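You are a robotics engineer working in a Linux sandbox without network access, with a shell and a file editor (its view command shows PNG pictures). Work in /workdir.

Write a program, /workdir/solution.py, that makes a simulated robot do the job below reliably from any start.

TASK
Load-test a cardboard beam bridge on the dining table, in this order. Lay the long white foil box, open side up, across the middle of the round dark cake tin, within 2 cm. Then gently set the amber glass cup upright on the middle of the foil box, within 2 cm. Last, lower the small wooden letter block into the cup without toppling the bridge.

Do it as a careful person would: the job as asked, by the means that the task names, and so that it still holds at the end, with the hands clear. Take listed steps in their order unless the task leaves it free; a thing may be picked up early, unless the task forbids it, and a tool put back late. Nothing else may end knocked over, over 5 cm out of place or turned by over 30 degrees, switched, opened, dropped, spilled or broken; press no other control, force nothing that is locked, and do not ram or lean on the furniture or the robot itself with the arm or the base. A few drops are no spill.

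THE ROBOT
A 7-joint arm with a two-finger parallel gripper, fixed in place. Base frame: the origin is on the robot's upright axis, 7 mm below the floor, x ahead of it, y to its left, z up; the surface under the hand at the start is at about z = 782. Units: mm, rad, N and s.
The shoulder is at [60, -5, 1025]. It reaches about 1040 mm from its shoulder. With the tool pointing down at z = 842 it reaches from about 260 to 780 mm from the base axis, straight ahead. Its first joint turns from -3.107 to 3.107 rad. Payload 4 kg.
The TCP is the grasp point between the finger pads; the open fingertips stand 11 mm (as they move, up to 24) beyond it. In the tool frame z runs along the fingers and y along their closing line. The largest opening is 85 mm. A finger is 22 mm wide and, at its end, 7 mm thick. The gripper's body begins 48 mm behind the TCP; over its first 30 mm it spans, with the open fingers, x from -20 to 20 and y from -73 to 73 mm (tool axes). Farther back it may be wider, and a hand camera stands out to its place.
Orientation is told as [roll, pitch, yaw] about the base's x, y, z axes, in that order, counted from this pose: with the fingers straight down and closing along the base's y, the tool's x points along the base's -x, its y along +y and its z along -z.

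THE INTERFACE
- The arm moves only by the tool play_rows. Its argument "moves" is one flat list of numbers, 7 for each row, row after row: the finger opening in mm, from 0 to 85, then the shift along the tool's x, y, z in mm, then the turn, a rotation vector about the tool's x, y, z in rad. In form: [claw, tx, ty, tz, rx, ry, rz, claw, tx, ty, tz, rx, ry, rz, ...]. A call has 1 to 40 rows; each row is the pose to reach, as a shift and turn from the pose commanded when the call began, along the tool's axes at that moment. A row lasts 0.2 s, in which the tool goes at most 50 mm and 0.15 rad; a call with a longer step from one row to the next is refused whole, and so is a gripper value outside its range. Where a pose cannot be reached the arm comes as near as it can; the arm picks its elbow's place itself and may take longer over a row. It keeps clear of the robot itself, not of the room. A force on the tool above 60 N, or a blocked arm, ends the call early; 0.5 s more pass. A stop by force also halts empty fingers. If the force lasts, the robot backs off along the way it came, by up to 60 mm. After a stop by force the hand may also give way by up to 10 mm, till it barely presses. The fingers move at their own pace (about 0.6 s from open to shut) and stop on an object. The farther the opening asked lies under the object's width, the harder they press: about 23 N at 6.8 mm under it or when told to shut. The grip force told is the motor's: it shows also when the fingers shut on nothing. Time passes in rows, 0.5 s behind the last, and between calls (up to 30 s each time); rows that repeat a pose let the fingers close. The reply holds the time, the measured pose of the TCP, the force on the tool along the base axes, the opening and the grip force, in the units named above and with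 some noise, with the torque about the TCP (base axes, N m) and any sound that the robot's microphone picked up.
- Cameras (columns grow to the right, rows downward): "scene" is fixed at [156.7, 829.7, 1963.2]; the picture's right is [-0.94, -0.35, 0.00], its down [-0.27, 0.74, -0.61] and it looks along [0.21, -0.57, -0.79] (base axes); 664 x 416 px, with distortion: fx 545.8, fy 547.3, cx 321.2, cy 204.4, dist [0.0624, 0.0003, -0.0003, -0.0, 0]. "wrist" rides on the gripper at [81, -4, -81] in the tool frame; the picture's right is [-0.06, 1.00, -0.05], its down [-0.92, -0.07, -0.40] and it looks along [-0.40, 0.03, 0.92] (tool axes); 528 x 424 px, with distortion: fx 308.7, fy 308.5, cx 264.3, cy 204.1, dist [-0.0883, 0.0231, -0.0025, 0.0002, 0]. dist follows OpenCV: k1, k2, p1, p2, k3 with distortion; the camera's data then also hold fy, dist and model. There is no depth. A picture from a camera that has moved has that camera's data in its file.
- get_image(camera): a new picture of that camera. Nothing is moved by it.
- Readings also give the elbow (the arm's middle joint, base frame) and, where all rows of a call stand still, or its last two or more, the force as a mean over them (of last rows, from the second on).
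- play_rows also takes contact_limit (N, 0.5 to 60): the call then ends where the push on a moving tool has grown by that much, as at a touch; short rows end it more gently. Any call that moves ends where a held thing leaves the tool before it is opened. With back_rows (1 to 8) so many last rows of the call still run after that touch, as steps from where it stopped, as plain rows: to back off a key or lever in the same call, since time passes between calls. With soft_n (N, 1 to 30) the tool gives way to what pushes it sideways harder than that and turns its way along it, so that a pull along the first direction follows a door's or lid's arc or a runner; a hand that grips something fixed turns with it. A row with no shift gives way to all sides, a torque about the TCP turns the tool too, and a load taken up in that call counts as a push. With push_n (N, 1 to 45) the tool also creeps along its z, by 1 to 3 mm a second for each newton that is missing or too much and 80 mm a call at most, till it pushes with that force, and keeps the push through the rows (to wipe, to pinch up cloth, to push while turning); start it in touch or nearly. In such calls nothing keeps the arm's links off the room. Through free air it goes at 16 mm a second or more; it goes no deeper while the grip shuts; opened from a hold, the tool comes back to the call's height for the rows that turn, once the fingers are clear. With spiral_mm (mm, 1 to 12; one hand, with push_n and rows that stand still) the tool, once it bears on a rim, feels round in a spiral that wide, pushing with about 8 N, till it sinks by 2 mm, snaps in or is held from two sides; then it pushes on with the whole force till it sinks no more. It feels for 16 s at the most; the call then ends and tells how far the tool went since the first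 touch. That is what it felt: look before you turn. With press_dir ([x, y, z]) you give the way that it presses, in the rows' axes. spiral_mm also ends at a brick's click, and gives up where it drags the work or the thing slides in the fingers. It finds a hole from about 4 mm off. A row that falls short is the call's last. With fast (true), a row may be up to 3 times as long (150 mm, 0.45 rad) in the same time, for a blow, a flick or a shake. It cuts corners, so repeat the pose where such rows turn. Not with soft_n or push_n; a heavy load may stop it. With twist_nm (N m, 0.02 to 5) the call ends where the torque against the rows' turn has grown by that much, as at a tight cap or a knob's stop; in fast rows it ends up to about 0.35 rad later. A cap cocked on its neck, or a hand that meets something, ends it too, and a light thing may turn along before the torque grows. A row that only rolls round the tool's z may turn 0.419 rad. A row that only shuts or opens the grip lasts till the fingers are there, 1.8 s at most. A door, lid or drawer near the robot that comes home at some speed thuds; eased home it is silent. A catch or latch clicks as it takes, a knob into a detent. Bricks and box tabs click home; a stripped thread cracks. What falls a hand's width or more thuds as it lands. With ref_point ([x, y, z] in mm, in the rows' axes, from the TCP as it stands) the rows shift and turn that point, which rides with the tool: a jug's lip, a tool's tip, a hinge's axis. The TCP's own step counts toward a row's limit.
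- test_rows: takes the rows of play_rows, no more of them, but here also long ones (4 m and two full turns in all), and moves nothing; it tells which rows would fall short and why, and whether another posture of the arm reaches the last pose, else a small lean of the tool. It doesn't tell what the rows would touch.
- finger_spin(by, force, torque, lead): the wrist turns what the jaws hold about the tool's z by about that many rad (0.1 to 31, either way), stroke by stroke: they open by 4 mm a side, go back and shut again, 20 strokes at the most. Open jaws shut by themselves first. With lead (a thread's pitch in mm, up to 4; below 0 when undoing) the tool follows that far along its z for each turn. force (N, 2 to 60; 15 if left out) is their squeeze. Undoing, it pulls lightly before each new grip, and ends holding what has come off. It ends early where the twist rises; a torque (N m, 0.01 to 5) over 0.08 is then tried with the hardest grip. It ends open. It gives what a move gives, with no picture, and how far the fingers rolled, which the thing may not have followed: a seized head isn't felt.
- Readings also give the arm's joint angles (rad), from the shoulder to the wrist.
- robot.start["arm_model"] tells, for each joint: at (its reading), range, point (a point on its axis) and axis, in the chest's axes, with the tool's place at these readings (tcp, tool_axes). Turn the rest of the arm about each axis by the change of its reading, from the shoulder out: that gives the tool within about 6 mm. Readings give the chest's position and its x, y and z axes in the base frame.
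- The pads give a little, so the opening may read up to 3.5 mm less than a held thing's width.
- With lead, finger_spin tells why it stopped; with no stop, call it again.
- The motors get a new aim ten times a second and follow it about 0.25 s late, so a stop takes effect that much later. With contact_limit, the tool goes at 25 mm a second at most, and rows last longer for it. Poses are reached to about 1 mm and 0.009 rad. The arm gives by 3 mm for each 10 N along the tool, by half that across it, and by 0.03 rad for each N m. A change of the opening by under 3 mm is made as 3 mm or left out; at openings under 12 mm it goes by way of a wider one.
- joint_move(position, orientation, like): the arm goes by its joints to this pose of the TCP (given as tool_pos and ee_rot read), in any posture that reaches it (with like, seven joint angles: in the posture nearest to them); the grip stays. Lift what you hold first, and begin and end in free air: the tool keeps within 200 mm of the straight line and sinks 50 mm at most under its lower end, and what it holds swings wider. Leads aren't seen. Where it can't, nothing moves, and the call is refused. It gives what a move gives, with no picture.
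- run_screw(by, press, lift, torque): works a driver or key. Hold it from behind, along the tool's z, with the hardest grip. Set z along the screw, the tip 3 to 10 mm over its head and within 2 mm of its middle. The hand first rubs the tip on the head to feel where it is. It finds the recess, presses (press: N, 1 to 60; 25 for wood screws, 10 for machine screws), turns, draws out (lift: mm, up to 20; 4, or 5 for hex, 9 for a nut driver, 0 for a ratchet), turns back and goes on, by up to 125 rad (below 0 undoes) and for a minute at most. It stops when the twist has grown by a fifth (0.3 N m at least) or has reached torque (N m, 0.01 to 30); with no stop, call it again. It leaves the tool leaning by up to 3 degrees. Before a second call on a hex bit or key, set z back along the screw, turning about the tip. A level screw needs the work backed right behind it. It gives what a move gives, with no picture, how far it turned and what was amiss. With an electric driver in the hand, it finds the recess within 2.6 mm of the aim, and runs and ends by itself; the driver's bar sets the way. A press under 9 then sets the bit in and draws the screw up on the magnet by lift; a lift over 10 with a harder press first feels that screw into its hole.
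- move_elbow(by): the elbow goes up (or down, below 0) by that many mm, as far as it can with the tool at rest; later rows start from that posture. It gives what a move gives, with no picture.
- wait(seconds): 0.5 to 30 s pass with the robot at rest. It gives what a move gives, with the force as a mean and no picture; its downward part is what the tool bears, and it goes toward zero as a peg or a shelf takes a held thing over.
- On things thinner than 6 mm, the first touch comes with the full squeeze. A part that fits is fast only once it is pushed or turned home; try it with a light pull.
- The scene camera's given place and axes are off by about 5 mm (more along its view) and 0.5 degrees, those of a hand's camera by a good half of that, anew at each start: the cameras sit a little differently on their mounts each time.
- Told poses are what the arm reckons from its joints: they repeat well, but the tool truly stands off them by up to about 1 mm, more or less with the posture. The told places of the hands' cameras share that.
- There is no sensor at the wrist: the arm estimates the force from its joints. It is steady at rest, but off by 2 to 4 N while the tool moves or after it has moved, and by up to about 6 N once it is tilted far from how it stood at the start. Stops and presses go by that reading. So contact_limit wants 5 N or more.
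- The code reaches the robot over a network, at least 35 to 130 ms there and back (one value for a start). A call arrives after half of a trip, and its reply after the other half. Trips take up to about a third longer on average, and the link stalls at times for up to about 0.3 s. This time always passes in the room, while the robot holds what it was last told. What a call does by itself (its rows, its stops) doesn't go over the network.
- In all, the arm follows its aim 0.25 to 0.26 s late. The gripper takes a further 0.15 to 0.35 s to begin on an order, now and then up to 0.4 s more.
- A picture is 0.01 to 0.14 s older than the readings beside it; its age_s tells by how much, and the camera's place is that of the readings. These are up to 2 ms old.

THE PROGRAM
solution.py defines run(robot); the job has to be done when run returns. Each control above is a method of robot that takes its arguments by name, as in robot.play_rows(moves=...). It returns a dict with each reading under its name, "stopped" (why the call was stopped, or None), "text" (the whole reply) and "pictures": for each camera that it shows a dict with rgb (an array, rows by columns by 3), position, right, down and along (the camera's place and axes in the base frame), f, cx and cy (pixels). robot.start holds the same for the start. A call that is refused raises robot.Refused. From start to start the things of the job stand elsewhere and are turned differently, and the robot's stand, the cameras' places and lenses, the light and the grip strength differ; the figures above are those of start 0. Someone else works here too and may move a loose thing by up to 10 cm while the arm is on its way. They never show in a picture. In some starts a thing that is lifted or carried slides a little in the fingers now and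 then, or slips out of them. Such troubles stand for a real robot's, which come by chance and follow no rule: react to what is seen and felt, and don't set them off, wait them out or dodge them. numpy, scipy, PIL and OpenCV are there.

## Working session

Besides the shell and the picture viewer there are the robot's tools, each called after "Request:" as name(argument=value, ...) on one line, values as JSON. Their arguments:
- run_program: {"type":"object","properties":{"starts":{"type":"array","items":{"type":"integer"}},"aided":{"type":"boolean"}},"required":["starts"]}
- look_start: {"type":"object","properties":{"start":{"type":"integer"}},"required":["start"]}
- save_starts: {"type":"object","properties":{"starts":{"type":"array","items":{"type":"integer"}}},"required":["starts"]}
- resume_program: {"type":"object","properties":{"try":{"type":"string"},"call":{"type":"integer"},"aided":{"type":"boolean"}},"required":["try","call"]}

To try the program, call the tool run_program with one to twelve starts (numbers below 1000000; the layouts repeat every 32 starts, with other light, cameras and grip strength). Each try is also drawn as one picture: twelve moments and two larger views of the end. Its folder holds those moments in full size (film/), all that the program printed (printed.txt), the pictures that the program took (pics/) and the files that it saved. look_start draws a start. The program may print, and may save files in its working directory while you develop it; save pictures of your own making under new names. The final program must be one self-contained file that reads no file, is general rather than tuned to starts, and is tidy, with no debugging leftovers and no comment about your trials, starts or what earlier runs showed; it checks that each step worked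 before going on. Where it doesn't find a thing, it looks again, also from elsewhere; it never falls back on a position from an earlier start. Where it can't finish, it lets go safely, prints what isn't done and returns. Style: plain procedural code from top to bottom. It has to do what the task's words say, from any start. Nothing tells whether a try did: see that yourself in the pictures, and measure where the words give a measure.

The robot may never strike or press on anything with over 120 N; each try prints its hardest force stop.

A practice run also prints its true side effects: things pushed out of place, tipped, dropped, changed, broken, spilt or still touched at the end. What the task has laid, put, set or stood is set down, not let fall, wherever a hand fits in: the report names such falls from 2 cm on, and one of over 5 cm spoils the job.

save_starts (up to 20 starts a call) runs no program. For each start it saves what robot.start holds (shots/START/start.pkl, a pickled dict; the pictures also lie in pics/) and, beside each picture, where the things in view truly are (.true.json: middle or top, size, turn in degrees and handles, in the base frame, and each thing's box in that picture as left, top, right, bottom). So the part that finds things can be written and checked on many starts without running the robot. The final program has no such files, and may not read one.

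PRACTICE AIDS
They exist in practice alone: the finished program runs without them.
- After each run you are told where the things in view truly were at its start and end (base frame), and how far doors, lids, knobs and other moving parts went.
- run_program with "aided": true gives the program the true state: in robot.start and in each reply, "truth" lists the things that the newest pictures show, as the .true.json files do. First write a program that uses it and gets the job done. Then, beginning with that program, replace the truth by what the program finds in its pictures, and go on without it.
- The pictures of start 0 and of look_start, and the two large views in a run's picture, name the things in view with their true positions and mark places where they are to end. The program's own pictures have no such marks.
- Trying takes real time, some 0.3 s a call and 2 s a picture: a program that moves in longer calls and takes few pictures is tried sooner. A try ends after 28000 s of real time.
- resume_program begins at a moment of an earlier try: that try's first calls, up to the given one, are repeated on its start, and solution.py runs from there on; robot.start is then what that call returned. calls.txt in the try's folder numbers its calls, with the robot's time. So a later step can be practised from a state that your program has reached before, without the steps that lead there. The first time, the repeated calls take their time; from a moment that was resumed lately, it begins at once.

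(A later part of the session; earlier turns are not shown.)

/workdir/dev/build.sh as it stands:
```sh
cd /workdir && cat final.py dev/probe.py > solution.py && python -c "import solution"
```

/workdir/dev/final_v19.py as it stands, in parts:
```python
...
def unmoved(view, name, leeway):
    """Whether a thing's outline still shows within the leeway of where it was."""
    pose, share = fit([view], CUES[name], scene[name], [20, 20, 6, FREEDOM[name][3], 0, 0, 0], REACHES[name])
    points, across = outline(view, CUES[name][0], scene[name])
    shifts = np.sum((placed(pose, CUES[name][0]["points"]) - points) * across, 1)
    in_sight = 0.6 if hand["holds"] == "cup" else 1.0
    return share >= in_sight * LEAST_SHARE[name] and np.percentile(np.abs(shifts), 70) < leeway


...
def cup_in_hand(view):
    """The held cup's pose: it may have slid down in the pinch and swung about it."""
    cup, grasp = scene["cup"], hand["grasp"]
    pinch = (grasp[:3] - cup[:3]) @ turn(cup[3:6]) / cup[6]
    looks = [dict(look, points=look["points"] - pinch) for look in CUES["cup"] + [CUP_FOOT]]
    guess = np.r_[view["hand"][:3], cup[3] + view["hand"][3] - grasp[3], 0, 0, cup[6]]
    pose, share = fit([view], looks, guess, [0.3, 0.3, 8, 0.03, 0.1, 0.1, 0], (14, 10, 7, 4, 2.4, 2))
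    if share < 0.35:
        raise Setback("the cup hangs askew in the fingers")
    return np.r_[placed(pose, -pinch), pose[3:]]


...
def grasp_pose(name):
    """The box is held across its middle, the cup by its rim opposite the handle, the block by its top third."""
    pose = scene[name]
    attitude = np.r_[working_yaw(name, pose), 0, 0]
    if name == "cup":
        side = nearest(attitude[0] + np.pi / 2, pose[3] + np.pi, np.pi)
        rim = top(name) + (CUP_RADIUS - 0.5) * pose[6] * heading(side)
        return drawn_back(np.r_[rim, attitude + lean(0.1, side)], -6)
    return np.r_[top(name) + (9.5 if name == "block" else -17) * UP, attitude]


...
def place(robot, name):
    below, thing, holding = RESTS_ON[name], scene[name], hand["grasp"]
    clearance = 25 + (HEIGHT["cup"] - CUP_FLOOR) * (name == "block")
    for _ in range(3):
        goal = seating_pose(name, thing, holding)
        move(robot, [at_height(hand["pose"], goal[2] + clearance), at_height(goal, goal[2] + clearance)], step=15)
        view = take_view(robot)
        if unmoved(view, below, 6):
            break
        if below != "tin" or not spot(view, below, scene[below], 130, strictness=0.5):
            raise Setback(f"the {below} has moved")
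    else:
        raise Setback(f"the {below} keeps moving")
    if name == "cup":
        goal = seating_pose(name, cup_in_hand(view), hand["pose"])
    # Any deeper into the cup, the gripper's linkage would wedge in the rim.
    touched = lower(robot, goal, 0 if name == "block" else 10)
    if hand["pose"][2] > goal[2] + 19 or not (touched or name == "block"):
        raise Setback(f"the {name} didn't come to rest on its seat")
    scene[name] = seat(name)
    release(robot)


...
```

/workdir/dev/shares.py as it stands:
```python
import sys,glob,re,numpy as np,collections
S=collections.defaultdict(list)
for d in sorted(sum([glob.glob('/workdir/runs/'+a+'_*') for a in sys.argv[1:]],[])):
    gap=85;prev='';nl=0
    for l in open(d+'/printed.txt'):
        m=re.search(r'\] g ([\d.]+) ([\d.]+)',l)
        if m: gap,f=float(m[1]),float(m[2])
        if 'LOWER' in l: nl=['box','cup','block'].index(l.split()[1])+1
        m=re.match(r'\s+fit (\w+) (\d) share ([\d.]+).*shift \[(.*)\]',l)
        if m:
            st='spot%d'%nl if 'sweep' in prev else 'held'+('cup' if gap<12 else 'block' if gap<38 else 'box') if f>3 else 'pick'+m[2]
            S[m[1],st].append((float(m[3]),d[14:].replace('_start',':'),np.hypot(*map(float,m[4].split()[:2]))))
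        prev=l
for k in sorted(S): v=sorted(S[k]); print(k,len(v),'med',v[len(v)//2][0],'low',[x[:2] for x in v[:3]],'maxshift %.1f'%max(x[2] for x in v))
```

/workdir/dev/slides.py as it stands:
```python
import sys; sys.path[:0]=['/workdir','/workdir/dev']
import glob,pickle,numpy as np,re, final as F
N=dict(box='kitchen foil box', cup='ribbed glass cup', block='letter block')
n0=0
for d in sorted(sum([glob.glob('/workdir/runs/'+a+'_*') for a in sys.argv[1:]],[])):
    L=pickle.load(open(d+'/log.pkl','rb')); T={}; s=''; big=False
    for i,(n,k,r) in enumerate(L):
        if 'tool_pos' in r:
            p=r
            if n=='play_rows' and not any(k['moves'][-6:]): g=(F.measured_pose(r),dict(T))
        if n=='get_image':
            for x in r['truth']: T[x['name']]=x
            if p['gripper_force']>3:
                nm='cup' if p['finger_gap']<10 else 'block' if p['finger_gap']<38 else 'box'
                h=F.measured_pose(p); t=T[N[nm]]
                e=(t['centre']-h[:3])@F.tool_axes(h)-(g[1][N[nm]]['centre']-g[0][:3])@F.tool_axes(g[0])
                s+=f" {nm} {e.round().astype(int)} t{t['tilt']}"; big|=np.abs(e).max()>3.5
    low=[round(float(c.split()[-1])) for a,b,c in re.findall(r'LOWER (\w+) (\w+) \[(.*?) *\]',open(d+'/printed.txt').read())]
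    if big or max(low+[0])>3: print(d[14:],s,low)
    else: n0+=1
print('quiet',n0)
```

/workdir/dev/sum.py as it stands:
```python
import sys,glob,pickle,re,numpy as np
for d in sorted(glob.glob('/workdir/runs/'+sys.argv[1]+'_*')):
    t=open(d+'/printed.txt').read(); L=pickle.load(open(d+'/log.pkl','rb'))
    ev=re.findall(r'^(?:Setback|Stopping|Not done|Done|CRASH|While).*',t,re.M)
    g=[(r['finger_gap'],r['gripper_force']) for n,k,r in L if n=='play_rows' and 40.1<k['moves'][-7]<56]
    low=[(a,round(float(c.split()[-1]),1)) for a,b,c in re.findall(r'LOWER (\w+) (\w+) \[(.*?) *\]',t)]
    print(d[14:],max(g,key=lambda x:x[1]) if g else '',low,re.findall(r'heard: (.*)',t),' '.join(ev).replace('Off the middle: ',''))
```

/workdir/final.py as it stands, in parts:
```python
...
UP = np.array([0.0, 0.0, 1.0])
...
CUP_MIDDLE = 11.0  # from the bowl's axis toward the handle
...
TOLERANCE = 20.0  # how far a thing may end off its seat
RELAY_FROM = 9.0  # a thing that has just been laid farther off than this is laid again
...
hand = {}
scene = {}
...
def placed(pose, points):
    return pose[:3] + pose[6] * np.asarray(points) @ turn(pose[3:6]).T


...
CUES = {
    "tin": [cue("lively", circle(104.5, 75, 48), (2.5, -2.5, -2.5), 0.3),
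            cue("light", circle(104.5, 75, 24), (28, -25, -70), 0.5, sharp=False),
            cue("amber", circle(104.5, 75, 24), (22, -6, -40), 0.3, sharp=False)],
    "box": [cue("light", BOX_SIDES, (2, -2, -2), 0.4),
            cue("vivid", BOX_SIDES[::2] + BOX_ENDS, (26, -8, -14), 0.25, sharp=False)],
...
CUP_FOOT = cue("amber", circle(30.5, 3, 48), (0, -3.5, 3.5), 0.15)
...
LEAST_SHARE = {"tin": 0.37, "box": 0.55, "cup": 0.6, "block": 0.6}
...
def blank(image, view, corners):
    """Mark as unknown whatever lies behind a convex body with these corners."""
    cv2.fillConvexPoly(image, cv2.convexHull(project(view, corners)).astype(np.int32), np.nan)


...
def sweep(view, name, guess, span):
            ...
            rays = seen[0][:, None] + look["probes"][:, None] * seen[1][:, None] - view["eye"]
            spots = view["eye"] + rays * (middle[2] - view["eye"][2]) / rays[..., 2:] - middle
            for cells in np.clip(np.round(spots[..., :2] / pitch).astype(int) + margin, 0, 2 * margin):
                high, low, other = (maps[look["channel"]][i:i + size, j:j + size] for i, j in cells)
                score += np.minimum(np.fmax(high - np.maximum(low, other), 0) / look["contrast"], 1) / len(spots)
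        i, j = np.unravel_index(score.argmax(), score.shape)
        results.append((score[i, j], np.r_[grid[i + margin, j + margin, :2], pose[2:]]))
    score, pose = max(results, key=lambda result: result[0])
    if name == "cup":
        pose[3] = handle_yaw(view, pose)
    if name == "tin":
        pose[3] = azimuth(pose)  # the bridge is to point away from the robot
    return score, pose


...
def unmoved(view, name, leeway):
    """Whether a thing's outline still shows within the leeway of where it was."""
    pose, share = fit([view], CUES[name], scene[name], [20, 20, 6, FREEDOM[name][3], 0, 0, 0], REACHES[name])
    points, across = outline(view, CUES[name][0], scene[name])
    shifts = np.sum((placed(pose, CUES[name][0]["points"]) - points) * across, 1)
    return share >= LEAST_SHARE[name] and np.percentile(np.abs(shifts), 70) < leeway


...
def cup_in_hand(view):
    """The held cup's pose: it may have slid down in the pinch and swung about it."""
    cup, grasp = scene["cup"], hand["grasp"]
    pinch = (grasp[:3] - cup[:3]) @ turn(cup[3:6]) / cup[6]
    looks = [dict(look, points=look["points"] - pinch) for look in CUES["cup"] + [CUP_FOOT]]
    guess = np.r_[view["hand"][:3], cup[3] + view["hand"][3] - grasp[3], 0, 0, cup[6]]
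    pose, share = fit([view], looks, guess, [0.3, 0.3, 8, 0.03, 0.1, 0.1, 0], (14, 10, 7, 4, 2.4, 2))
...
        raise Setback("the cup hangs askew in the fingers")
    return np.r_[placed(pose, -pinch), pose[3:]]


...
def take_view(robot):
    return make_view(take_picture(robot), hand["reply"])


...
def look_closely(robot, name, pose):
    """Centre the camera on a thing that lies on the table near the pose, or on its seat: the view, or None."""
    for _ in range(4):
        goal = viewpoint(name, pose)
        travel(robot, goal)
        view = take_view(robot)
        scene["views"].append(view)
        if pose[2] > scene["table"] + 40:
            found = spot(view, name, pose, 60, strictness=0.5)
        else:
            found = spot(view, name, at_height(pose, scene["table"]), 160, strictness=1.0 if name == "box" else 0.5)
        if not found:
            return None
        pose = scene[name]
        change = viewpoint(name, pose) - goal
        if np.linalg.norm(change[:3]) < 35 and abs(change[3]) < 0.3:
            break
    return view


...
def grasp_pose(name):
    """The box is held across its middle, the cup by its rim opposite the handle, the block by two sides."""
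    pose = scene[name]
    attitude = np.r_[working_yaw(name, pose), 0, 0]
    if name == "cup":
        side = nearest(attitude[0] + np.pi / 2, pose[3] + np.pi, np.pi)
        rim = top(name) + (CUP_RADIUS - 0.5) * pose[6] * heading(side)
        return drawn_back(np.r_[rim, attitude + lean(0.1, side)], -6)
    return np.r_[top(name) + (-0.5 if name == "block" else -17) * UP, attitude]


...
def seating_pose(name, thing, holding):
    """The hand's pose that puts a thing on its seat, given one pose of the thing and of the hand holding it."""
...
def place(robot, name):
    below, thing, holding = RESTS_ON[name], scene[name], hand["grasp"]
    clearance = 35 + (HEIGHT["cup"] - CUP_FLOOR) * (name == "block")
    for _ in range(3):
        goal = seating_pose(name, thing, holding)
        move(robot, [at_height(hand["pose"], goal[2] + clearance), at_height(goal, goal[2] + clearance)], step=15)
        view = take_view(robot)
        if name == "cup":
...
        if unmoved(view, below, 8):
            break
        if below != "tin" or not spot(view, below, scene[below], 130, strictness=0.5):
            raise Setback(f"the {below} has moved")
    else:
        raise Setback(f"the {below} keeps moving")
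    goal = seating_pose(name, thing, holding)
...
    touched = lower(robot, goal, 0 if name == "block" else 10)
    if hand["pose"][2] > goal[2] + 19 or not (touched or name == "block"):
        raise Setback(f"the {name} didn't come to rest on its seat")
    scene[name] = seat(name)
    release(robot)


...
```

View /workdir/dev/o.png

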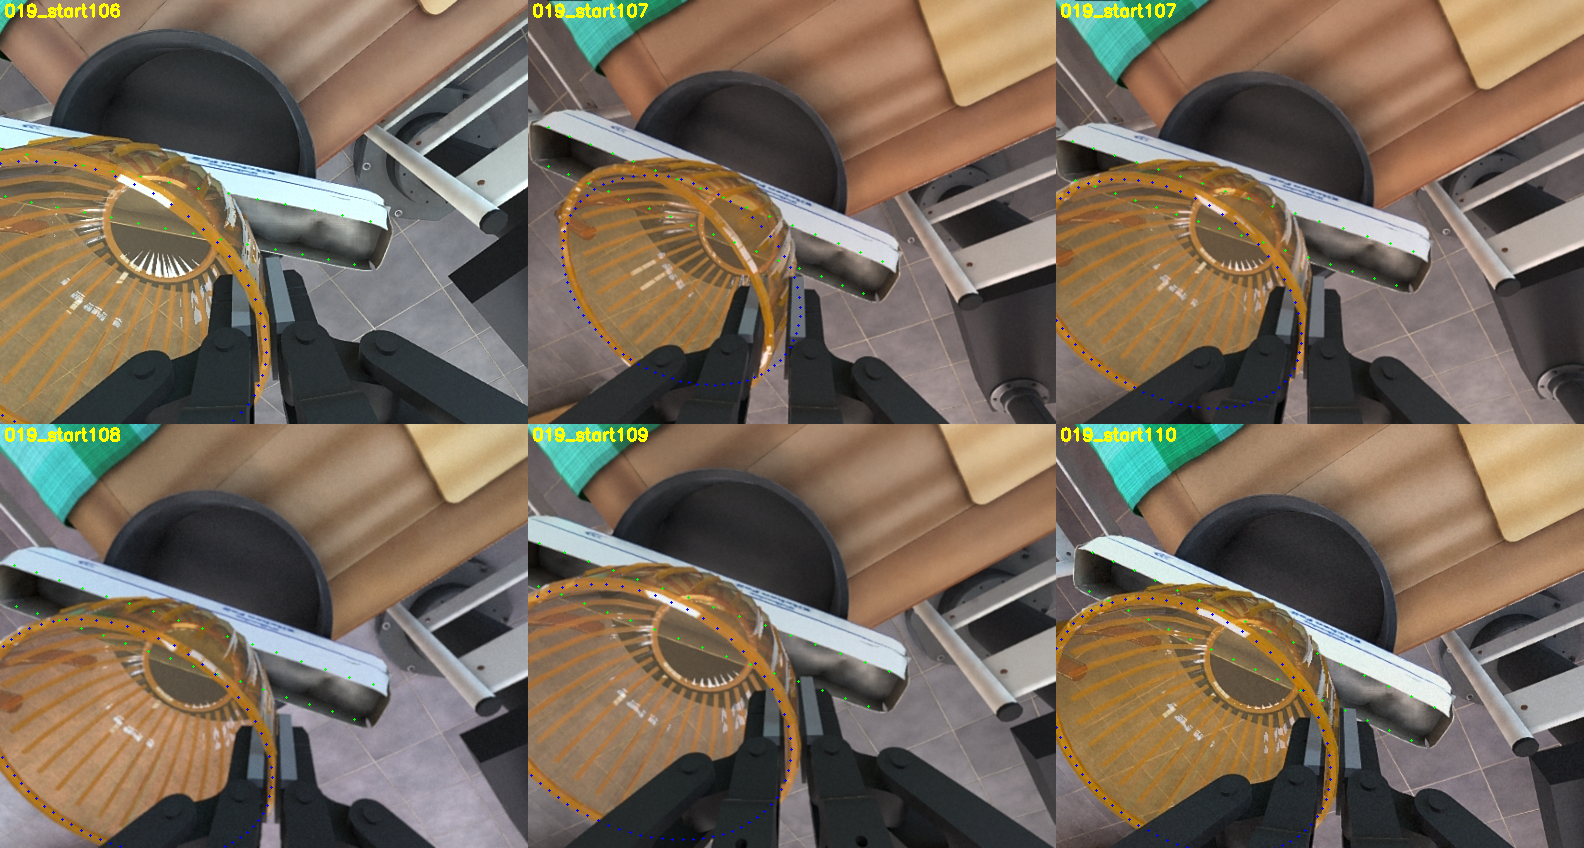

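```bash
cd /workdir && grep -n "lively\|def blank" final.py && python - <<'E'
s=open('final.py').read()
def rep(a,b):
    global s
    assert s.count(a)==1,(a,s.count(a))
    s=s.replace(a,b)
rep('''    in_sight = 0.6 if hand["holds"] == "cup" else 1.0
    return share >= in_sight * LEAST_SHARE[name] and''','''    return share >= LEAST_SHARE[name] and''')
rep('''    if share < 0.35:''','''    if share < 0.5:''')
rep('''the block by its top third."""''','''the block by two sides."""''')
rep('''(9.5 if name == "block" else -17) * UP''','''(-0.5 if name == "block" else -17) * UP''')
rep('''clearance = 25 + ''','''clearance = 35 + ''')
rep('''        view = take_view(robot)
        if unmoved(view, below, 6):
''','''        view = take_view(robot)
        if name == "cup":
            thing, holding = cup_in_hand(view), hand["pose"]
            blank(view["light"], view, placed(thing, np.r_[CUES["cup"][0]["points"], CUP_FOOT["points"]]))
        if unmoved(view, below, 8):
''')
rep('''    if name == "cup":
        goal = seating_pose(name, cup_in_hand(view), hand["pose"])
    # Any deeper into the cup, the gripper's linkage would wedge in the rim.
    touched = lower''','''    goal = seating_pose(name, thing, holding)
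    if name == "block":
        goal[2] = max(goal[2], scene["cup"][2] + DEEPEST_IN_CUP)
    touched = lower''')
rep('''TOLERANCE = 20.0 ''','''DEEPEST_IN_CUP = 49.0  # the TCP's least height over the cup's foot; any lower, the gripper wedges in the rim
TOLERANCE = 20.0 ''')
open('final.py','w').write(s)
E
sh dev/build.sh
```

```text
131:    "tin": [cue("lively", circle(104.5, 75, 48), (2.5, -2.5, -2.5), 0.3),
176:def blank(image, view, corners):
209:    view["lively"] = view["light"] + view["vivid"]
```

Request:
run_program(starts=[102,104,105,107,29,111,112,113,114,115,116,117], aided=true)

```text
start 102: the program ran to its end; ended at 138 s after 59 calls; force stops 0; side effects: none; picture: runs/020_start102/film.png
truly, at the start (base frame, mm): kitchen foil box middle [469.0, -69.0, 804.0], turned -96.0 degrees; cake tin middle [569.0, 296.0, 813.0], turned 169.0 degrees; ribbed glass cup middle [595.0, -176.0, 821.0], turned -114.0 degrees; letter block middle [590.0, 9.0, 798.0], turned -62.0 degrees
truly, at the end (base frame, mm): kitchen foil box middle [571.0, 296.0, 874.0], turned 31.0 degrees; cake tin middle [569.0, 296.0, 813.0], turned 169.0 degrees; ribbed glass cup middle [577.0, 300.0, 939.0], turned 32.0 degrees; letter block middle [562.0, 291.0, 921.0], turned -59.0 degrees
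truly, parts that move: left table leaf slides from 0 (shut) to 250 (open) mm: 0 at the start, 0 to 0 on the way, 0 at the end

start 104: the program ran to its end; ended at 135 s after 61 calls; force stops 0; side effects: none; picture: runs/020_start104/film.png
truly, at the start (base frame, mm): kitchen foil box middle [534.0, -88.0, 803.0], turned -110.0 degrees; cake tin middle [651.0, 283.0, 812.0], turned -94.0 degrees; ribbed glass cup middle [660.0, -187.0, 820.0], turned -114.0 degrees; letter block middle [668.0, 12.0, 796.0], turned 7.0 degrees; wooden place mat middle [611.0, -74.0, 776.0], turned -96.0 degrees
truly, at the end (base frame, mm): kitchen foil box middle [654.0, 285.0, 873.0], turned 25.0 degrees; cake tin middle [651.0, 283.0, 812.0], turned -94.0 degrees; ribbed glass cup middle [660.0, 289.0, 938.0], turned 28.0 degrees; letter block middle [643.0, 281.0, 920.0], turned 29.0 degrees
truly, parts that move: right table leaf slides from 0 (shut) to 250 (open) mm: 0 at the start, 0 to 0 on the way, 0 at the end

start 105: the program ran to its end; ended at 169 s after 73 calls; force stops 0; side effects: none; picture: runs/020_start105/film.png
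truly, at the start (base frame, mm): kitchen foil box middle [525.0, 55.0, 796.0], turned -98.0 degrees; cake tin middle [573.0, 426.0, 804.0], turned -82.0 degrees; ribbed glass cup middle [662.0, -45.0, 813.0], turned -107.0 degrees; letter block middle [635.0, 166.0, 789.0], turned 38.0 degrees; wooden place mat middle [600.0, 68.0, 769.0], turned -89.0 degrees
truly, at the end (base frame, mm): kitchen foil box middle [575.0, 429.0, 866.0], turned 39.0 degrees; cake tin middle [573.0, 426.0, 804.0], turned -82.0 degrees; ribbed glass cup middle [580.0, 438.0, 931.0], turned 41.0 degrees; letter block middle [565.0, 427.0, 912.0], turned 40.0 degrees
truly, parts that move: left table leaf slides from 0 (shut) to 250 (open) mm: 0 at the start, 0 to 0 on the way, 0 at the end

start 107: the program ran to its end; ended at 140 s after 61 calls; force stops 0; side effects: none; picture: runs/020_start107/film.png
truly, at the start (base frame, mm): kitchen foil box middle [487.0, 14.0, 812.0], turned -84.0 degrees; cake tin middle [475.0, 395.0, 820.0], turned -25.0 degrees; ribbed glass cup middle [617.0, -73.0, 829.0], turned -105.0 degrees; letter block middle [601.0, 126.0, 805.0], turned 50.0 degrees; wooden place mat middle [557.0, 36.0, 785.0], turned -87.0 degrees
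truly, at the end (base frame, mm): kitchen foil box middle [479.0, 395.0, 881.0], turned 44.0 degrees; cake tin middle [475.0, 395.0, 820.0], turned -25.0 degrees; ribbed glass cup middle [482.0, 402.0, 946.0], turned 51.0 degrees; letter block middle [470.0, 388.0, 928.0], turned 140.0 degrees
truly, parts that move: left table leaf slides from 0 (shut) to 250 (open) mm: 0 at the start, 0 to 0 on the way, 0 at the end

start 29: the program ran to its end; ended at 158 s after 73 calls; force stops 0; side effects: none; picture: runs/020_start29/film.png
truly, at the start (base frame, mm): kitchen foil box middle [505.0, -100.0, 805.0], turned -107.0 degrees; cake tin middle [622.0, 202.0, 813.0], turned -113.0 degrees; ribbed glass cup middle [631.0, -219.0, 822.0], turned -114.0 degrees; letter block middle [625.0, -22.0, 798.0], turned -55.0 degrees; soy sauce bottle middle [456.0, -405.0, 870.0], turned -73.0 degrees; wooden place mat middle [586.0, -99.0, 778.0], turned -96.0 degrees
truly, at the end (base frame, mm): kitchen foil box middle [624.0, 204.0, 875.0], turned 20.0 degrees; cake tin middle [622.0, 202.0, 813.0], turned -113.0 degrees; ribbed glass cup middle [632.0, 207.0, 940.0], turned 19.0 degrees; letter block middle [615.0, 202.0, 921.0], turned 18.0 degrees; dried grass bouquet middle [904.0, -113.0, 1133.0], turned -96.0 degrees
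truly, parts that move: left table leaf slides from 0 (shut) to 250 (open) mm: 0 at the start, 0 to 0 on the way, 0 at the end

start 111: the program ran to its end; ended at 146 s after 59 calls; force stops 0; side effects: none; picture: runs/020_start111/film.png
truly, at the start (base frame, mm): kitchen foil box middle [483.0, 20.0, 801.0], turned -114.0 degrees; cake tin middle [524.0, 418.0, 809.0], turned -96.0 degrees; ribbed glass cup middle [630.0, -57.0, 818.0], turned -103.0 degrees; letter block middle [604.0, 133.0, 794.0], turned -44.0 degrees
truly, at the end (base frame, mm): kitchen foil box middle [526.0, 422.0, 871.0], turned 42.0 degrees; cake tin middle [524.0, 418.0, 809.0], turned -96.0 degrees; ribbed glass cup middle [528.0, 427.0, 936.0], turned 41.0 degrees; letter block middle [514.0, 416.0, 917.0], turned -51.0 degrees

start 112: the program ran to its end; ended at 146 s after 59 calls; force stops 0; side effects: none; picture: runs/020_start112/film.png
truly, at the start (base frame, mm): kitchen foil box middle [503.0, -24.0, 810.0], turned -84.0 degrees; cake tin middle [550.0, 351.0, 819.0], turned -112.0 degrees; ribbed glass cup middle [637.0, -121.0, 827.0], turned -109.0 degrees; letter block middle [611.0, 83.0, 804.0], turned 71.0 degrees; wooden place mat middle [576.0, -11.0, 784.0], turned -91.0 degrees
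truly, at the end (base frame, mm): kitchen foil box middle [552.0, 351.0, 880.0], turned 36.0 degrees; cake tin middle [550.0, 351.0, 819.0], turned -112.0 degrees; ribbed glass cup middle [558.0, 357.0, 945.0], turned 36.0 degrees; letter block middle [543.0, 347.0, 927.0], turned 126.0 degrees
truly, parts that move: right table leaf slides from 0 (shut) to 250 (open) mm: 0 at the start, 0 to 0 on the way, 0 at the end

start 113: the program ran to its end; ended at 129 s after 59 calls; force stops 0; side effects: none; picture: runs/020_start113/film.png
truly, at the start (base frame, mm): kitchen foil box middle [546.0, 95.0, 809.0], turned -86.0 degrees; cake tin middle [535.0, 460.0, 817.0], turned 4.0 degrees; ribbed glass cup middle [693.0, 17.0, 826.0], turned -102.0 degrees; letter block middle [662.0, 204.0, 803.0], turned -179.0 degrees; preserve jar middle [566.0, -189.0, 827.0], turned -166.0 degrees
truly, at the end (base frame, mm): kitchen foil box middle [536.0, 463.0, 879.0], turned 44.0 degrees; cake tin middle [535.0, 460.0, 817.0], turned 4.0 degrees; ribbed glass cup middle [539.0, 471.0, 944.0], turned 47.0 degrees; letter block middle [527.0, 458.0, 925.0], turned -132.0 degrees
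truly, parts that move: right table leaf slides from 0 (shut) to 250 (open) mm: 0 at the start, 0 to 0 on the way, 0 at the end; left table leaf slides from 0 (shut) to 250 (open) mm: 0 at the start, 0 to 0 on the way, 0 at the end

start 114: the program ran to its end; ended at 142 s after 61 calls; force stops 0; side effects: none; picture: runs/020_start114/film.png
truly, at the start (base frame, mm): kitchen foil box middle [479.0, 61.0, 805.0], turned 94.0 degrees; cake tin middle [466.0, 419.0, 813.0], turned -169.0 degrees; ribbed glass cup middle [628.0, -15.0, 822.0], turned -102.0 degrees; letter block middle [596.0, 183.0, 798.0], turned 47.0 degrees
truly, at the end (base frame, mm): kitchen foil box middle [465.0, 420.0, 875.0], turned -134.0 degrees; cake tin middle [466.0, 419.0, 813.0], turned -169.0 degrees; ribbed glass cup middle [474.0, 430.0, 940.0], turned 46.0 degrees; letter block middle [460.0, 420.0, 921.0], turned 46.0 degrees
truly, parts that move: left table leaf slides from 0 (shut) to 250 (open) mm: 0 at the start, 0 to 0 on the way, 0 at the end

start 115: the program ran to its end; ended at 149 s after 70 calls; force stops 0; side effects: none; picture: runs/020_start115/film.png
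truly, at the start (base frame, mm): kitchen foil box middle [502.0, 65.0, 796.0], turned -102.0 degrees; cake tin middle [568.0, 427.0, 804.0], turned 75.0 degrees; ribbed glass cup middle [656.0, -40.0, 813.0], turned -104.0 degrees; letter block middle [624.0, 176.0, 789.0], turned -48.0 degrees; juice bottle middle [510.0, -238.0, 877.0], turned 68.0 degrees
truly, at the end (base frame, mm): kitchen foil box middle [570.0, 430.0, 865.0], turned 40.0 degrees; cake tin middle [568.0, 427.0, 804.0], turned 75.0 degrees; ribbed glass cup middle [575.0, 439.0, 930.0], turned 40.0 degrees; letter block middle [561.0, 429.0, 912.0], turned -51.0 degrees
truly, parts that move: right table leaf slides from 0 (shut) to 250 (open) mm: 0 at the start, 0 to 0 on the way, 0 at the end; left table leaf slides from 0 (shut) to 250 (open) mm: 0 at the start, 0 to 0 on the way, 0 at the end

start 116: the program ran to its end; ended at 138 s after 59 calls; force stops 0; side effects: none; picture: runs/020_start116/film.png
truly, at the start (base frame, mm): kitchen foil box middle [469.0, 9.0, 802.0], turned -105.0 degrees; cake tin middle [535.0, 372.0, 811.0], turned -13.0 degrees; ribbed glass cup middle [608.0, -111.0, 819.0], turned -111.0 degrees; letter block middle [611.0, 87.0, 796.0], turned -151.0 degrees; wooden place mat middle [561.0, 15.0, 776.0], turned -93.0 degrees; preserve jar middle [457.0, -305.0, 838.0], turned 33.0 degrees
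truly, at the end (base frame, mm): kitchen foil box middle [536.0, 375.0, 872.0], turned 38.0 degrees; cake tin middle [535.0, 372.0, 811.0], turned -13.0 degrees; ribbed glass cup middle [540.0, 382.0, 937.0], turned 39.0 degrees; letter block middle [527.0, 372.0, 919.0], turned -142.0 degrees

start 117: the program ran to its end; ended at 131 s after 59 calls; force stops 0; side effects: none; picture: runs/020_start117/film.png
truly, at the start (base frame, mm): kitchen foil box middle [471.0, 69.0, 795.0], turned -97.0 degrees; cake tin middle [511.0, 423.0, 803.0], turned -175.0 degrees; ribbed glass cup middle [622.0, -18.0, 812.0], turned -103.0 degrees; letter block middle [598.0, 180.0, 788.0], turned -52.0 degrees; gas cylinder middle [553.0, -245.0, 933.0], turned 4.0 degrees
truly, at the end (base frame, mm): kitchen foil box middle [510.0, 426.0, 864.0], turned 44.0 degrees; cake tin middle [511.0, 423.0, 803.0], turned -175.0 degrees; ribbed glass cup middle [513.0, 433.0, 929.0], turned 44.0 degrees; letter block middle [500.0, 421.0, 911.0], turned -46.0 degrees
truly, parts that move: right table leaf slides from 0 (shut) to 250 (open) mm: 0 at the start, 0 to 0 on the way, 0 at the end
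```

```bash
cd /workdir && python dev/sum.py 020; python dev/shares.py 020; python dev/slides.py 020
```

```text
020_start102 (47.2, 16.3) [('box', 0.4), ('cup', -0.3), ('block', 0.2)] [] Done. box 1 mm, cup 1 mm, block 1 mm.
020_start104 (47.2, 13.4) [('box', -0.6), ('cup', -1.5), ('block', -0.4)] [] Done. box 3 mm, cup 1 mm, block 0 mm.
020_start105 (47.4, 18.0) [('box', -1.5), ('cup', 5.1), ('block', -0.4)] [] Setback: the box slipped out of the fingers. Done. box 2 mm, cup 4 mm, block 2 mm.
020_start107 (47.6, 13.0) [('box', 8.7), ('cup', 0.8), ('block', 0.2)] [] Done. box 1 mm, cup 2 mm, block 0 mm.
020_start111 (47.1, 20.9) [('box', 6.3), ('cup', -0.8), ('block', 1.6)] [] Done. box 3 mm, cup 1 mm, block 1 mm.
020_start112 (47.4, 19.7) [('box', -6.8), ('cup', -1.0), ('block', 0.3)] [] Done. box 1 mm, cup 2 mm, block 2 mm.
020_start113 (46.8, 32.5) [('box', -5.7), ('cup', 1.5), ('block', 0.5)] [] Done. box 2 mm, cup 3 mm, block 1 mm.
020_start114 (47.2, 13.3) [('box', -4.5), ('cup', -0.3), ('block', -0.5)] [] Done. box 2 mm, cup 4 mm, block 3 mm.
020_start115 (47.2, 17.5) [('box', -5.8), ('cup', 0.7), ('block', 1.0)] [] Setback: the block has moved. Done. box 3 mm, cup 3 mm, block 2 mm.
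020_start116 (47.3, 15.7) [('box', -4.0), ('cup', -0.8), ('block', 0.2)] [] Done. box 2 mm, cup 3 mm, block 2 mm.
020_start117 (47.7, 13.0) [('box', -4.3), ('cup', -0.7), ('block', -0.1)] [] Done. box 4 mm, cup 3 mm, block 1 mm.
020_start29 (46.1, 19.8) [('box', -4.4), ('cup', -1.6), ('block', -0.1)] [] Setback: the block has moved. Done. box 3 mm, cup 1 mm, block 3 mm.
('block', 'pick1') 26 med 1.0 low [(0.0, '020:29'), (0.06, '020:115'), (1.0, '020:102')] maxshift 1.9
('block', 'pick2') 12 med 1.0 low [(1.0, '020:102'), (1.0, '020:104'), (1.0, '020:105')] maxshift 0.9
('block', 'spot2') 24 med 1.0 low [(0.0, '020:102'), (0.0, '020:104'), (0.0, '020:105')] maxshift 1.8
('block', 'spot3') 12 med 1.0 low [(1.0, '020:102'), (1.0, '020:104'), (1.0, '020:105')] maxshift 1.0
('box', 'heldcup') 12 med 0.85 low [(0.76, '020:111'), (0.78, '020:117'), (0.79, '020:113')] maxshift 4.3
('box', 'pick1') 26 med 0.93 low [(0.72, '020:29'), (0.75, '020:104'), (0.75, '020:111')] maxshift 2.2
('box', 'pick2') 13 med 1.0 low [(0.64, '020:105'), (0.73, '020:107'), (0.75, '020:105')] maxshift 1.5
('box', 'spot0') 24 med 0.97 low [(0.03, '020:104'), (0.06, '020:112'), (0.09, '020:105')] maxshift 4.1
('box', 'spot1') 12 med 1.0 low [(0.91, '020:114'), (0.94, '020:107'), (1.0, '020:102')] maxshift 0.8
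('box', 'spot2') 14 med 0.91 low [(0.78, '020:113'), (0.84, '020:107'), (0.84, '020:116')] maxshift 0.8
('box', 'spot3') 12 med 0.84 low [(0.78, '020:105'), (0.78, '020:116'), (0.81, '020:114')] maxshift 0.7
('cup', 'heldblock') 12 med 0.84 low [(0.75, '020:102'), (0.75, '020:116'), (0.76, '020:113')] maxshift 2.6
('cup', 'pick1') 24 med 0.95 low [(0.86, '020:107'), (0.87, '020:113'), (0.89, '020:117')] maxshift 1.6
('cup', 'pick2') 12 med 0.93 low [(0.91, '020:112'), (0.91, '020:114'), (0.91, '020:117')] maxshift 1.4
('cup', 'spot1') 14 med 0.99 low [(0.11, '020:102'), (0.15, '020:117'), (0.97, '020:105')] maxshift 2.3
('cup', 'spot2') 14 med 1.0 low [(0.97, '020:115'), (0.97, '020:116'), (0.99, '020:102')] maxshift 2.0
('cup', 'spot3') 12 med 1.0 low [(0.97, '020:29'), (0.99, '020:102'), (0.99, '020:115')] maxshift 2.1
('other', 'heldcup') 12 med 0.76 low [(0.62, '020:116'), (0.65, '020:105'), (0.68, '020:111')] maxshift 0.4
('other', 'pick1') 12 med 0.78 low [(0.75, '020:107'), (0.75, '020:29'), (0.76, '020:117')] maxshift 5.0
('tin', 'heldbox') 12 med 0.7 low [(0.64, '020:117'), (0.65, '020:112'), (0.66, '020:115')] maxshift 1.9
('tin', 'spot0') 13 med 0.85 low [(0.73, '020:107'), (0.79, '020:112'), (0.81, '020:104')] maxshift 1.8
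('tin', 'spot1') 12 med 0.83 low [(0.77, '020:29'), (0.79, '020:104'), (0.79, '020:115')] maxshift 2.5
('tin', 'spot2') 14 med 0.71 low [(0.6, '020:115'), (0.67, '020:104'), (0.67, '020:107')] maxshift 3.0
('tin', 'spot3') 12 med 0.75 low [(0.62, '020:115'), (0.65, '020:104'), (0.67, '020:107')] maxshift 2.7
020_start102  box [-1 -1  6] t0 cup [-2  1  2] t1 block [0 0 2] t0 [0, 0, 0]
020_start104  box [ 0 -3  5] t0 cup [-4  0  3] t0 block [0 0 3] t2 [-1, -1, 0]
020_start105  box [ 0 -1  5] t1 cup [-1  0  0] t0 block [1 0 1] t3 [-2, 5, 0]
020_start107  box [-1  0  7] t0 cup [ 1  2 12] t2 block [0 0 7] t1 [9, 1, 0]
020_start111  box [ 1  0 10] t1 cup [ 0  0 -1] t1 block [-1  0 -1] t0 [6, -1, 2]
020_start113  box [ 1 -2  0] t0 cup [ 0 -2  0] t2 block [ 0 -1  5] t4 [-6, 2, 1]
quiet 6
```

View /workdir/runs/020_start105/film.png

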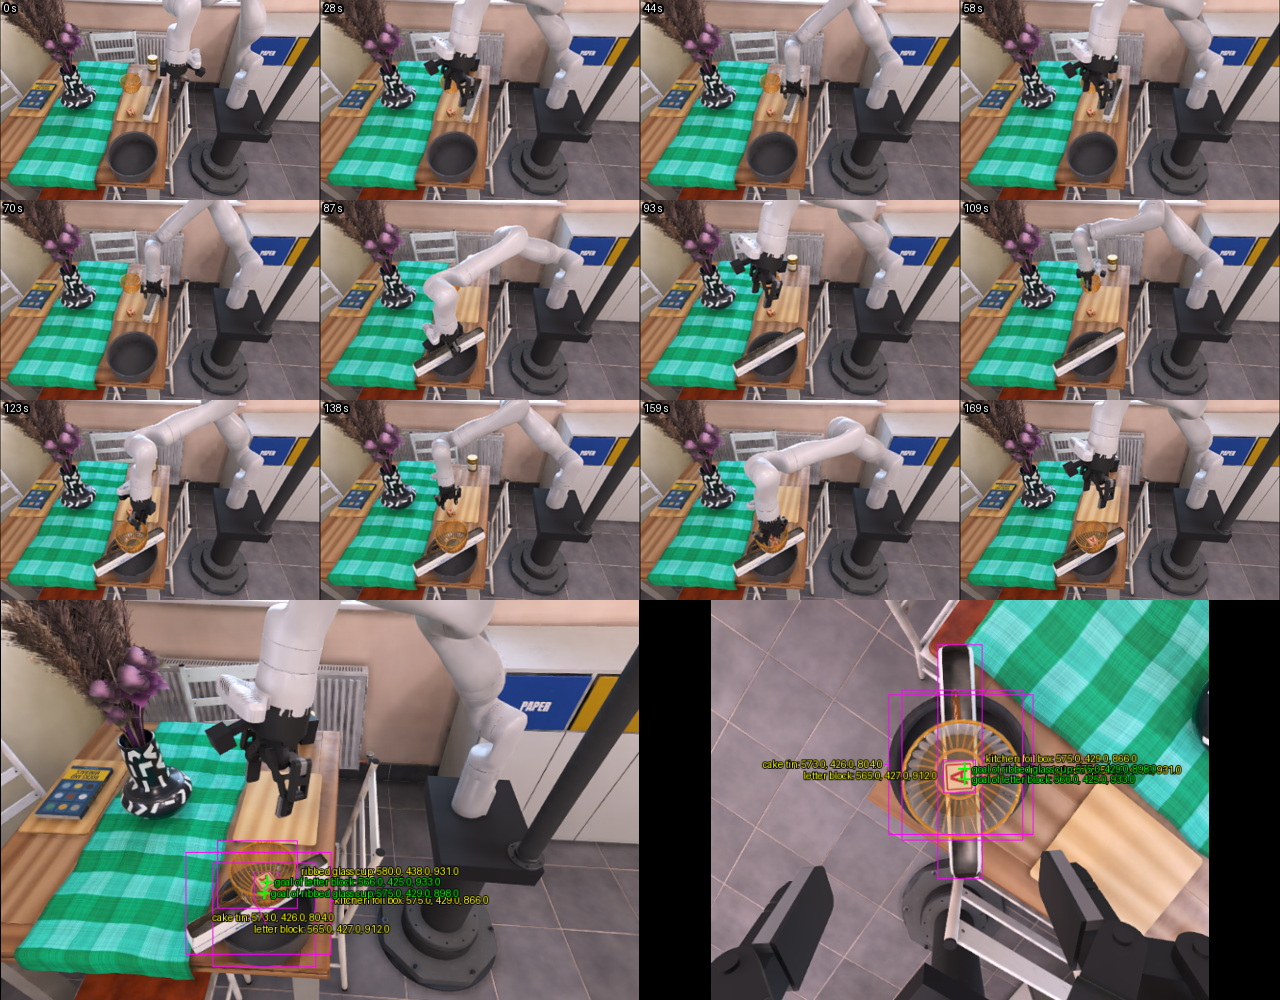

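```bash
cd /workdir && for s in 112 113 102; do grep -B7 -A3 "LOWER box" runs/020_start$s/printed.txt | cut -c1-260; grep -m2 "fit tin\|fit box" runs/020_start$s/printed.txt | cut -c1-200; grep "fit box 2" runs/020_start$s/printed.txt| cut -c1-200; echo; done; grep -h "LOWER box" runs/01[059]_*/printed.txt | sed 's/.* \(-\?[0-9.]*\) *\]/\1/' | sort -n | tr '\n' ' '
```

```text
#17 play 46.1 [503.9, -24.8, 812.6] [0.002, 0.002, 1.677] F [0.7, 2.4, 2.4] g 53.3 0.1 j7 -1.377 
#18 play 47.2 [503.9, -24.8, 812.7] [0.002, 0.002, 1.677] F [0.7, 2.5, 2.1] g 47.4 19.7 j7 -1.377 
#19 play 54.6 [554.0, 350.6, 926.8] [0.0, 0.002, -2.529] F [-0.2, 0.6, -1.0] g 47.4 19.3 j7 -0.199 
#20 picture box:[553.0, 350.0, 924.0] 35.0 0 tin:[550.0, 351.0, 819.0] -112.0 0 cup:[637.0, -121.0, 827.0] -109.0 0 block:[611.0, 83.0, 804.0] 71.0 0
    fit tin 1 share 0.65 [551.9  351.8  782.87   0.62   0.     0.     1.  ] shift [-0.95  0.11 -1.31]
#21 play 56.1 [553.2, 350.6, 910.0] [-0.002, 0.004, -2.52] F [-0.8, 0.7, 0.1] g 47.4 19.0 j7 -0.211 
#22 play 62.7 [553.1, 351.9, 883.3] [0.005, 0.005, -2.52] F [-0.5, 0.9, 2.4] g 47.4 18.8 j7 -0.225 stopped in row 28: the force on the tool
    LOWER box True [ 0.33  0.54 -6.79]
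#23 play 64.0 [553.2, 352.0, 883.3] [0.005, 0.005, -2.52] F [-1.1, 0.2, 1.8] g 69.9 0.1 j7 -0.225 
#24 play 66.0 [552.4, 351.8, 943.8] [0.005, 0.007, -2.52] F [-1.0, 1.3, -0.8] g 69.9 0.0 j7 -0.199 
#25 play 67.9 [552.8, 352.3, 1182.8] [0.005, 0.174, -2.518] F [-0.7, 3.2, -1.6] g 69.9 0.1 j7 -0.082 
    fit tin 1 share 0.79 [552.85 351.69 784.18   0.62   0.     0.     1.  ] shift [-1.05  0.79  2.18]
    fit box 1 share 0.06 [587.47 294.46 859.39   0.95   0.     0.     1.  ] shift [-0.38  0.27  0.  ]
    fit box 2 share 1.00 [504.14 -25.03 782.     1.67   0.     0.     1.  ] shift [0.29 0.03 0.  ]

#17 play 34.6 [547.4, 95.0, 813.0] [0.002, 0.0, 1.649] F [-1.9, 1.1, 2.7] g 53.2 0.2 j7 -1.665 
#18 play 35.9 [547.4, 95.1, 813.3] [0.0, 0.0, 1.649] F [-2.0, 0.4, 3.4] g 46.8 32.1 j7 -1.667 
#19 play 43.1 [536.4, 461.8, 921.2] [0.003, -0.003, -2.379] F [-1.9, 0.6, -4.8] g 46.8 32.5 j7 -0.154 
#20 picture box:[537.0, 463.0, 917.0] 43.0 0 tin:[535.0, 460.0, 817.0] 4.0 0 cup:[694.0, 17.0, 826.0] -102.0 0 block:[662.0, 204.0, 803.0] -179.0 0
    fit tin 1 share 0.70 [536.03 460.58 780.69   0.77   0.     0.     1.  ] shift [ 0.34 -0.58 -1.29]
#21 play 44.3 [535.3, 462.0, 909.2] [0.003, -0.003, -2.362] F [-2.4, 1.6, -3.8] g 46.8 32.1 j7 -0.145 
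#22 play 50.5 [536.4, 461.9, 882.6] [-0.002, 0.004, -2.362] F [0.4, 2.4, -2.1] g 46.8 31.7 j7 -0.154 stopped in row 28: the force on the tool
    LOWER box True [ 1.08  0.34 -5.68]
#23 play 51.6 [535.3, 461.6, 882.9] [-0.002, 0.004, -2.362] F [-0.7, 1.0, 1.4] g 70.4 0.1 j7 -0.155 
#24 play 53.4 [535.3, 461.2, 942.7] [-0.002, 0.004, -2.362] F [0.1, -0.5, 2.0] g 70.4 0.1 j7 -0.124 
#25 play 55.1 [535.3, 461.5, 1181.9] [0.0, 0.337, -2.36] F [-0.2, 1.1, -0.1] g 70.0 0.1 j7 -0.077 
    fit tin 1 share 0.92 [535.68 461.16 781.98   0.77   0.     0.     1.  ] shift [-0.42  0.66 -0.02]
    fit box 1 share 0.12 [595.9  412.94 856.98   0.28   0.     0.     1.  ] shift [ 0.21 -0.72  0.  ]
    fit box 2 share 1.00 [546.86  95.07 782.     1.64   0.     0.     1.  ] shift [-0.09 -0.01  0.  ]

#17 play 45.1 [470.8, -68.3, 807.5] [-0.002, 0.002, 1.464] F [0.6, -0.9, 0.3] g 53.2 0.0 j7 -1.44 
#18 play 46.3 [470.7, -68.3, 807.6] [0.0, 0.002, 1.464] F [-0.1, 0.4, 0.9] g 47.2 16.1 j7 -1.44 
#19 play 53.8 [571.1, 296.4, 917.7] [0.0, 0.005, -2.613] F [0.4, -0.4, -5.0] g 47.2 16.3 j7 -0.211 
#20 picture box:[571.0, 296.0, 908.0] 30.0 0 tin:[569.0, 296.0, 813.0] 169.0 0 cup:[595.0, -176.0, 821.0] -114.0 0 block:[590.0, 9.0, 798.0] -62.0 0
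    fit tin 1 share 0.68 [570.34 297.09 776.     0.53   0.     0.     1.  ] shift [-0.84 -0.21 -0.97]
#21 play 55.0 [571.0, 297.3, 903.3] [0.002, 0.003, -2.604] F [0.8, -0.9, -5.8] g 47.2 15.9 j7 -0.211 
#22 play 59.9 [570.4, 296.7, 884.1] [0.0, 0.003, -2.604] F [0.3, -1.1, -5.1] g 47.2 16.2 j7 -0.216 stopped in row 22: the force on the tool
    LOWER box True [-0.22 -0.17  0.43]
#23 play 61.1 [570.6, 296.8, 884.2] [0.002, 0.003, -2.604] F [0.2, -1.2, 0.0] g 69.9 0.1 j7 -0.216 
#24 play 62.8 [570.7, 297.3, 944.2] [0.0, 0.005, -2.604] F [0.2, -0.1, -1.2] g 69.9 0.0 j7 -0.188 
#25 play 65.0 [571.3, 297.3, 1177.7] [-0.002, 0.12, -2.606] F [0.2, -0.3, -0.4] g 69.9 0.1 j7 -0.073 
    fit tin 1 share 0.92 [571.18 297.3  776.97   0.53   0.     0.     1.  ] shift [ 1.08 -1.2   0.97]
    fit box 1 share 0.12 [599.5  236.58 852.07   0.85   0.     0.     1.  ] shift [ 0.81 -0.72  0.  ]
    fit box 2 share 1.00 [470.7  -69.01 776.     1.46   0.     0.     1.  ] shift [-0.19  0.02  0.  ]

-7.77 -4.51 -3.96 -3.95 -3.85 -3.68 -3.65 -3.63 -3.58 -3.53 -3.33 -3.19 -3.16 -3.06 -3.04 -2.89 -2.42 -2.39 -2.32 -2.14 -0.19 -0.01   1.79 1.97 2.49 2.72 3.25 5.85 9.55 
```

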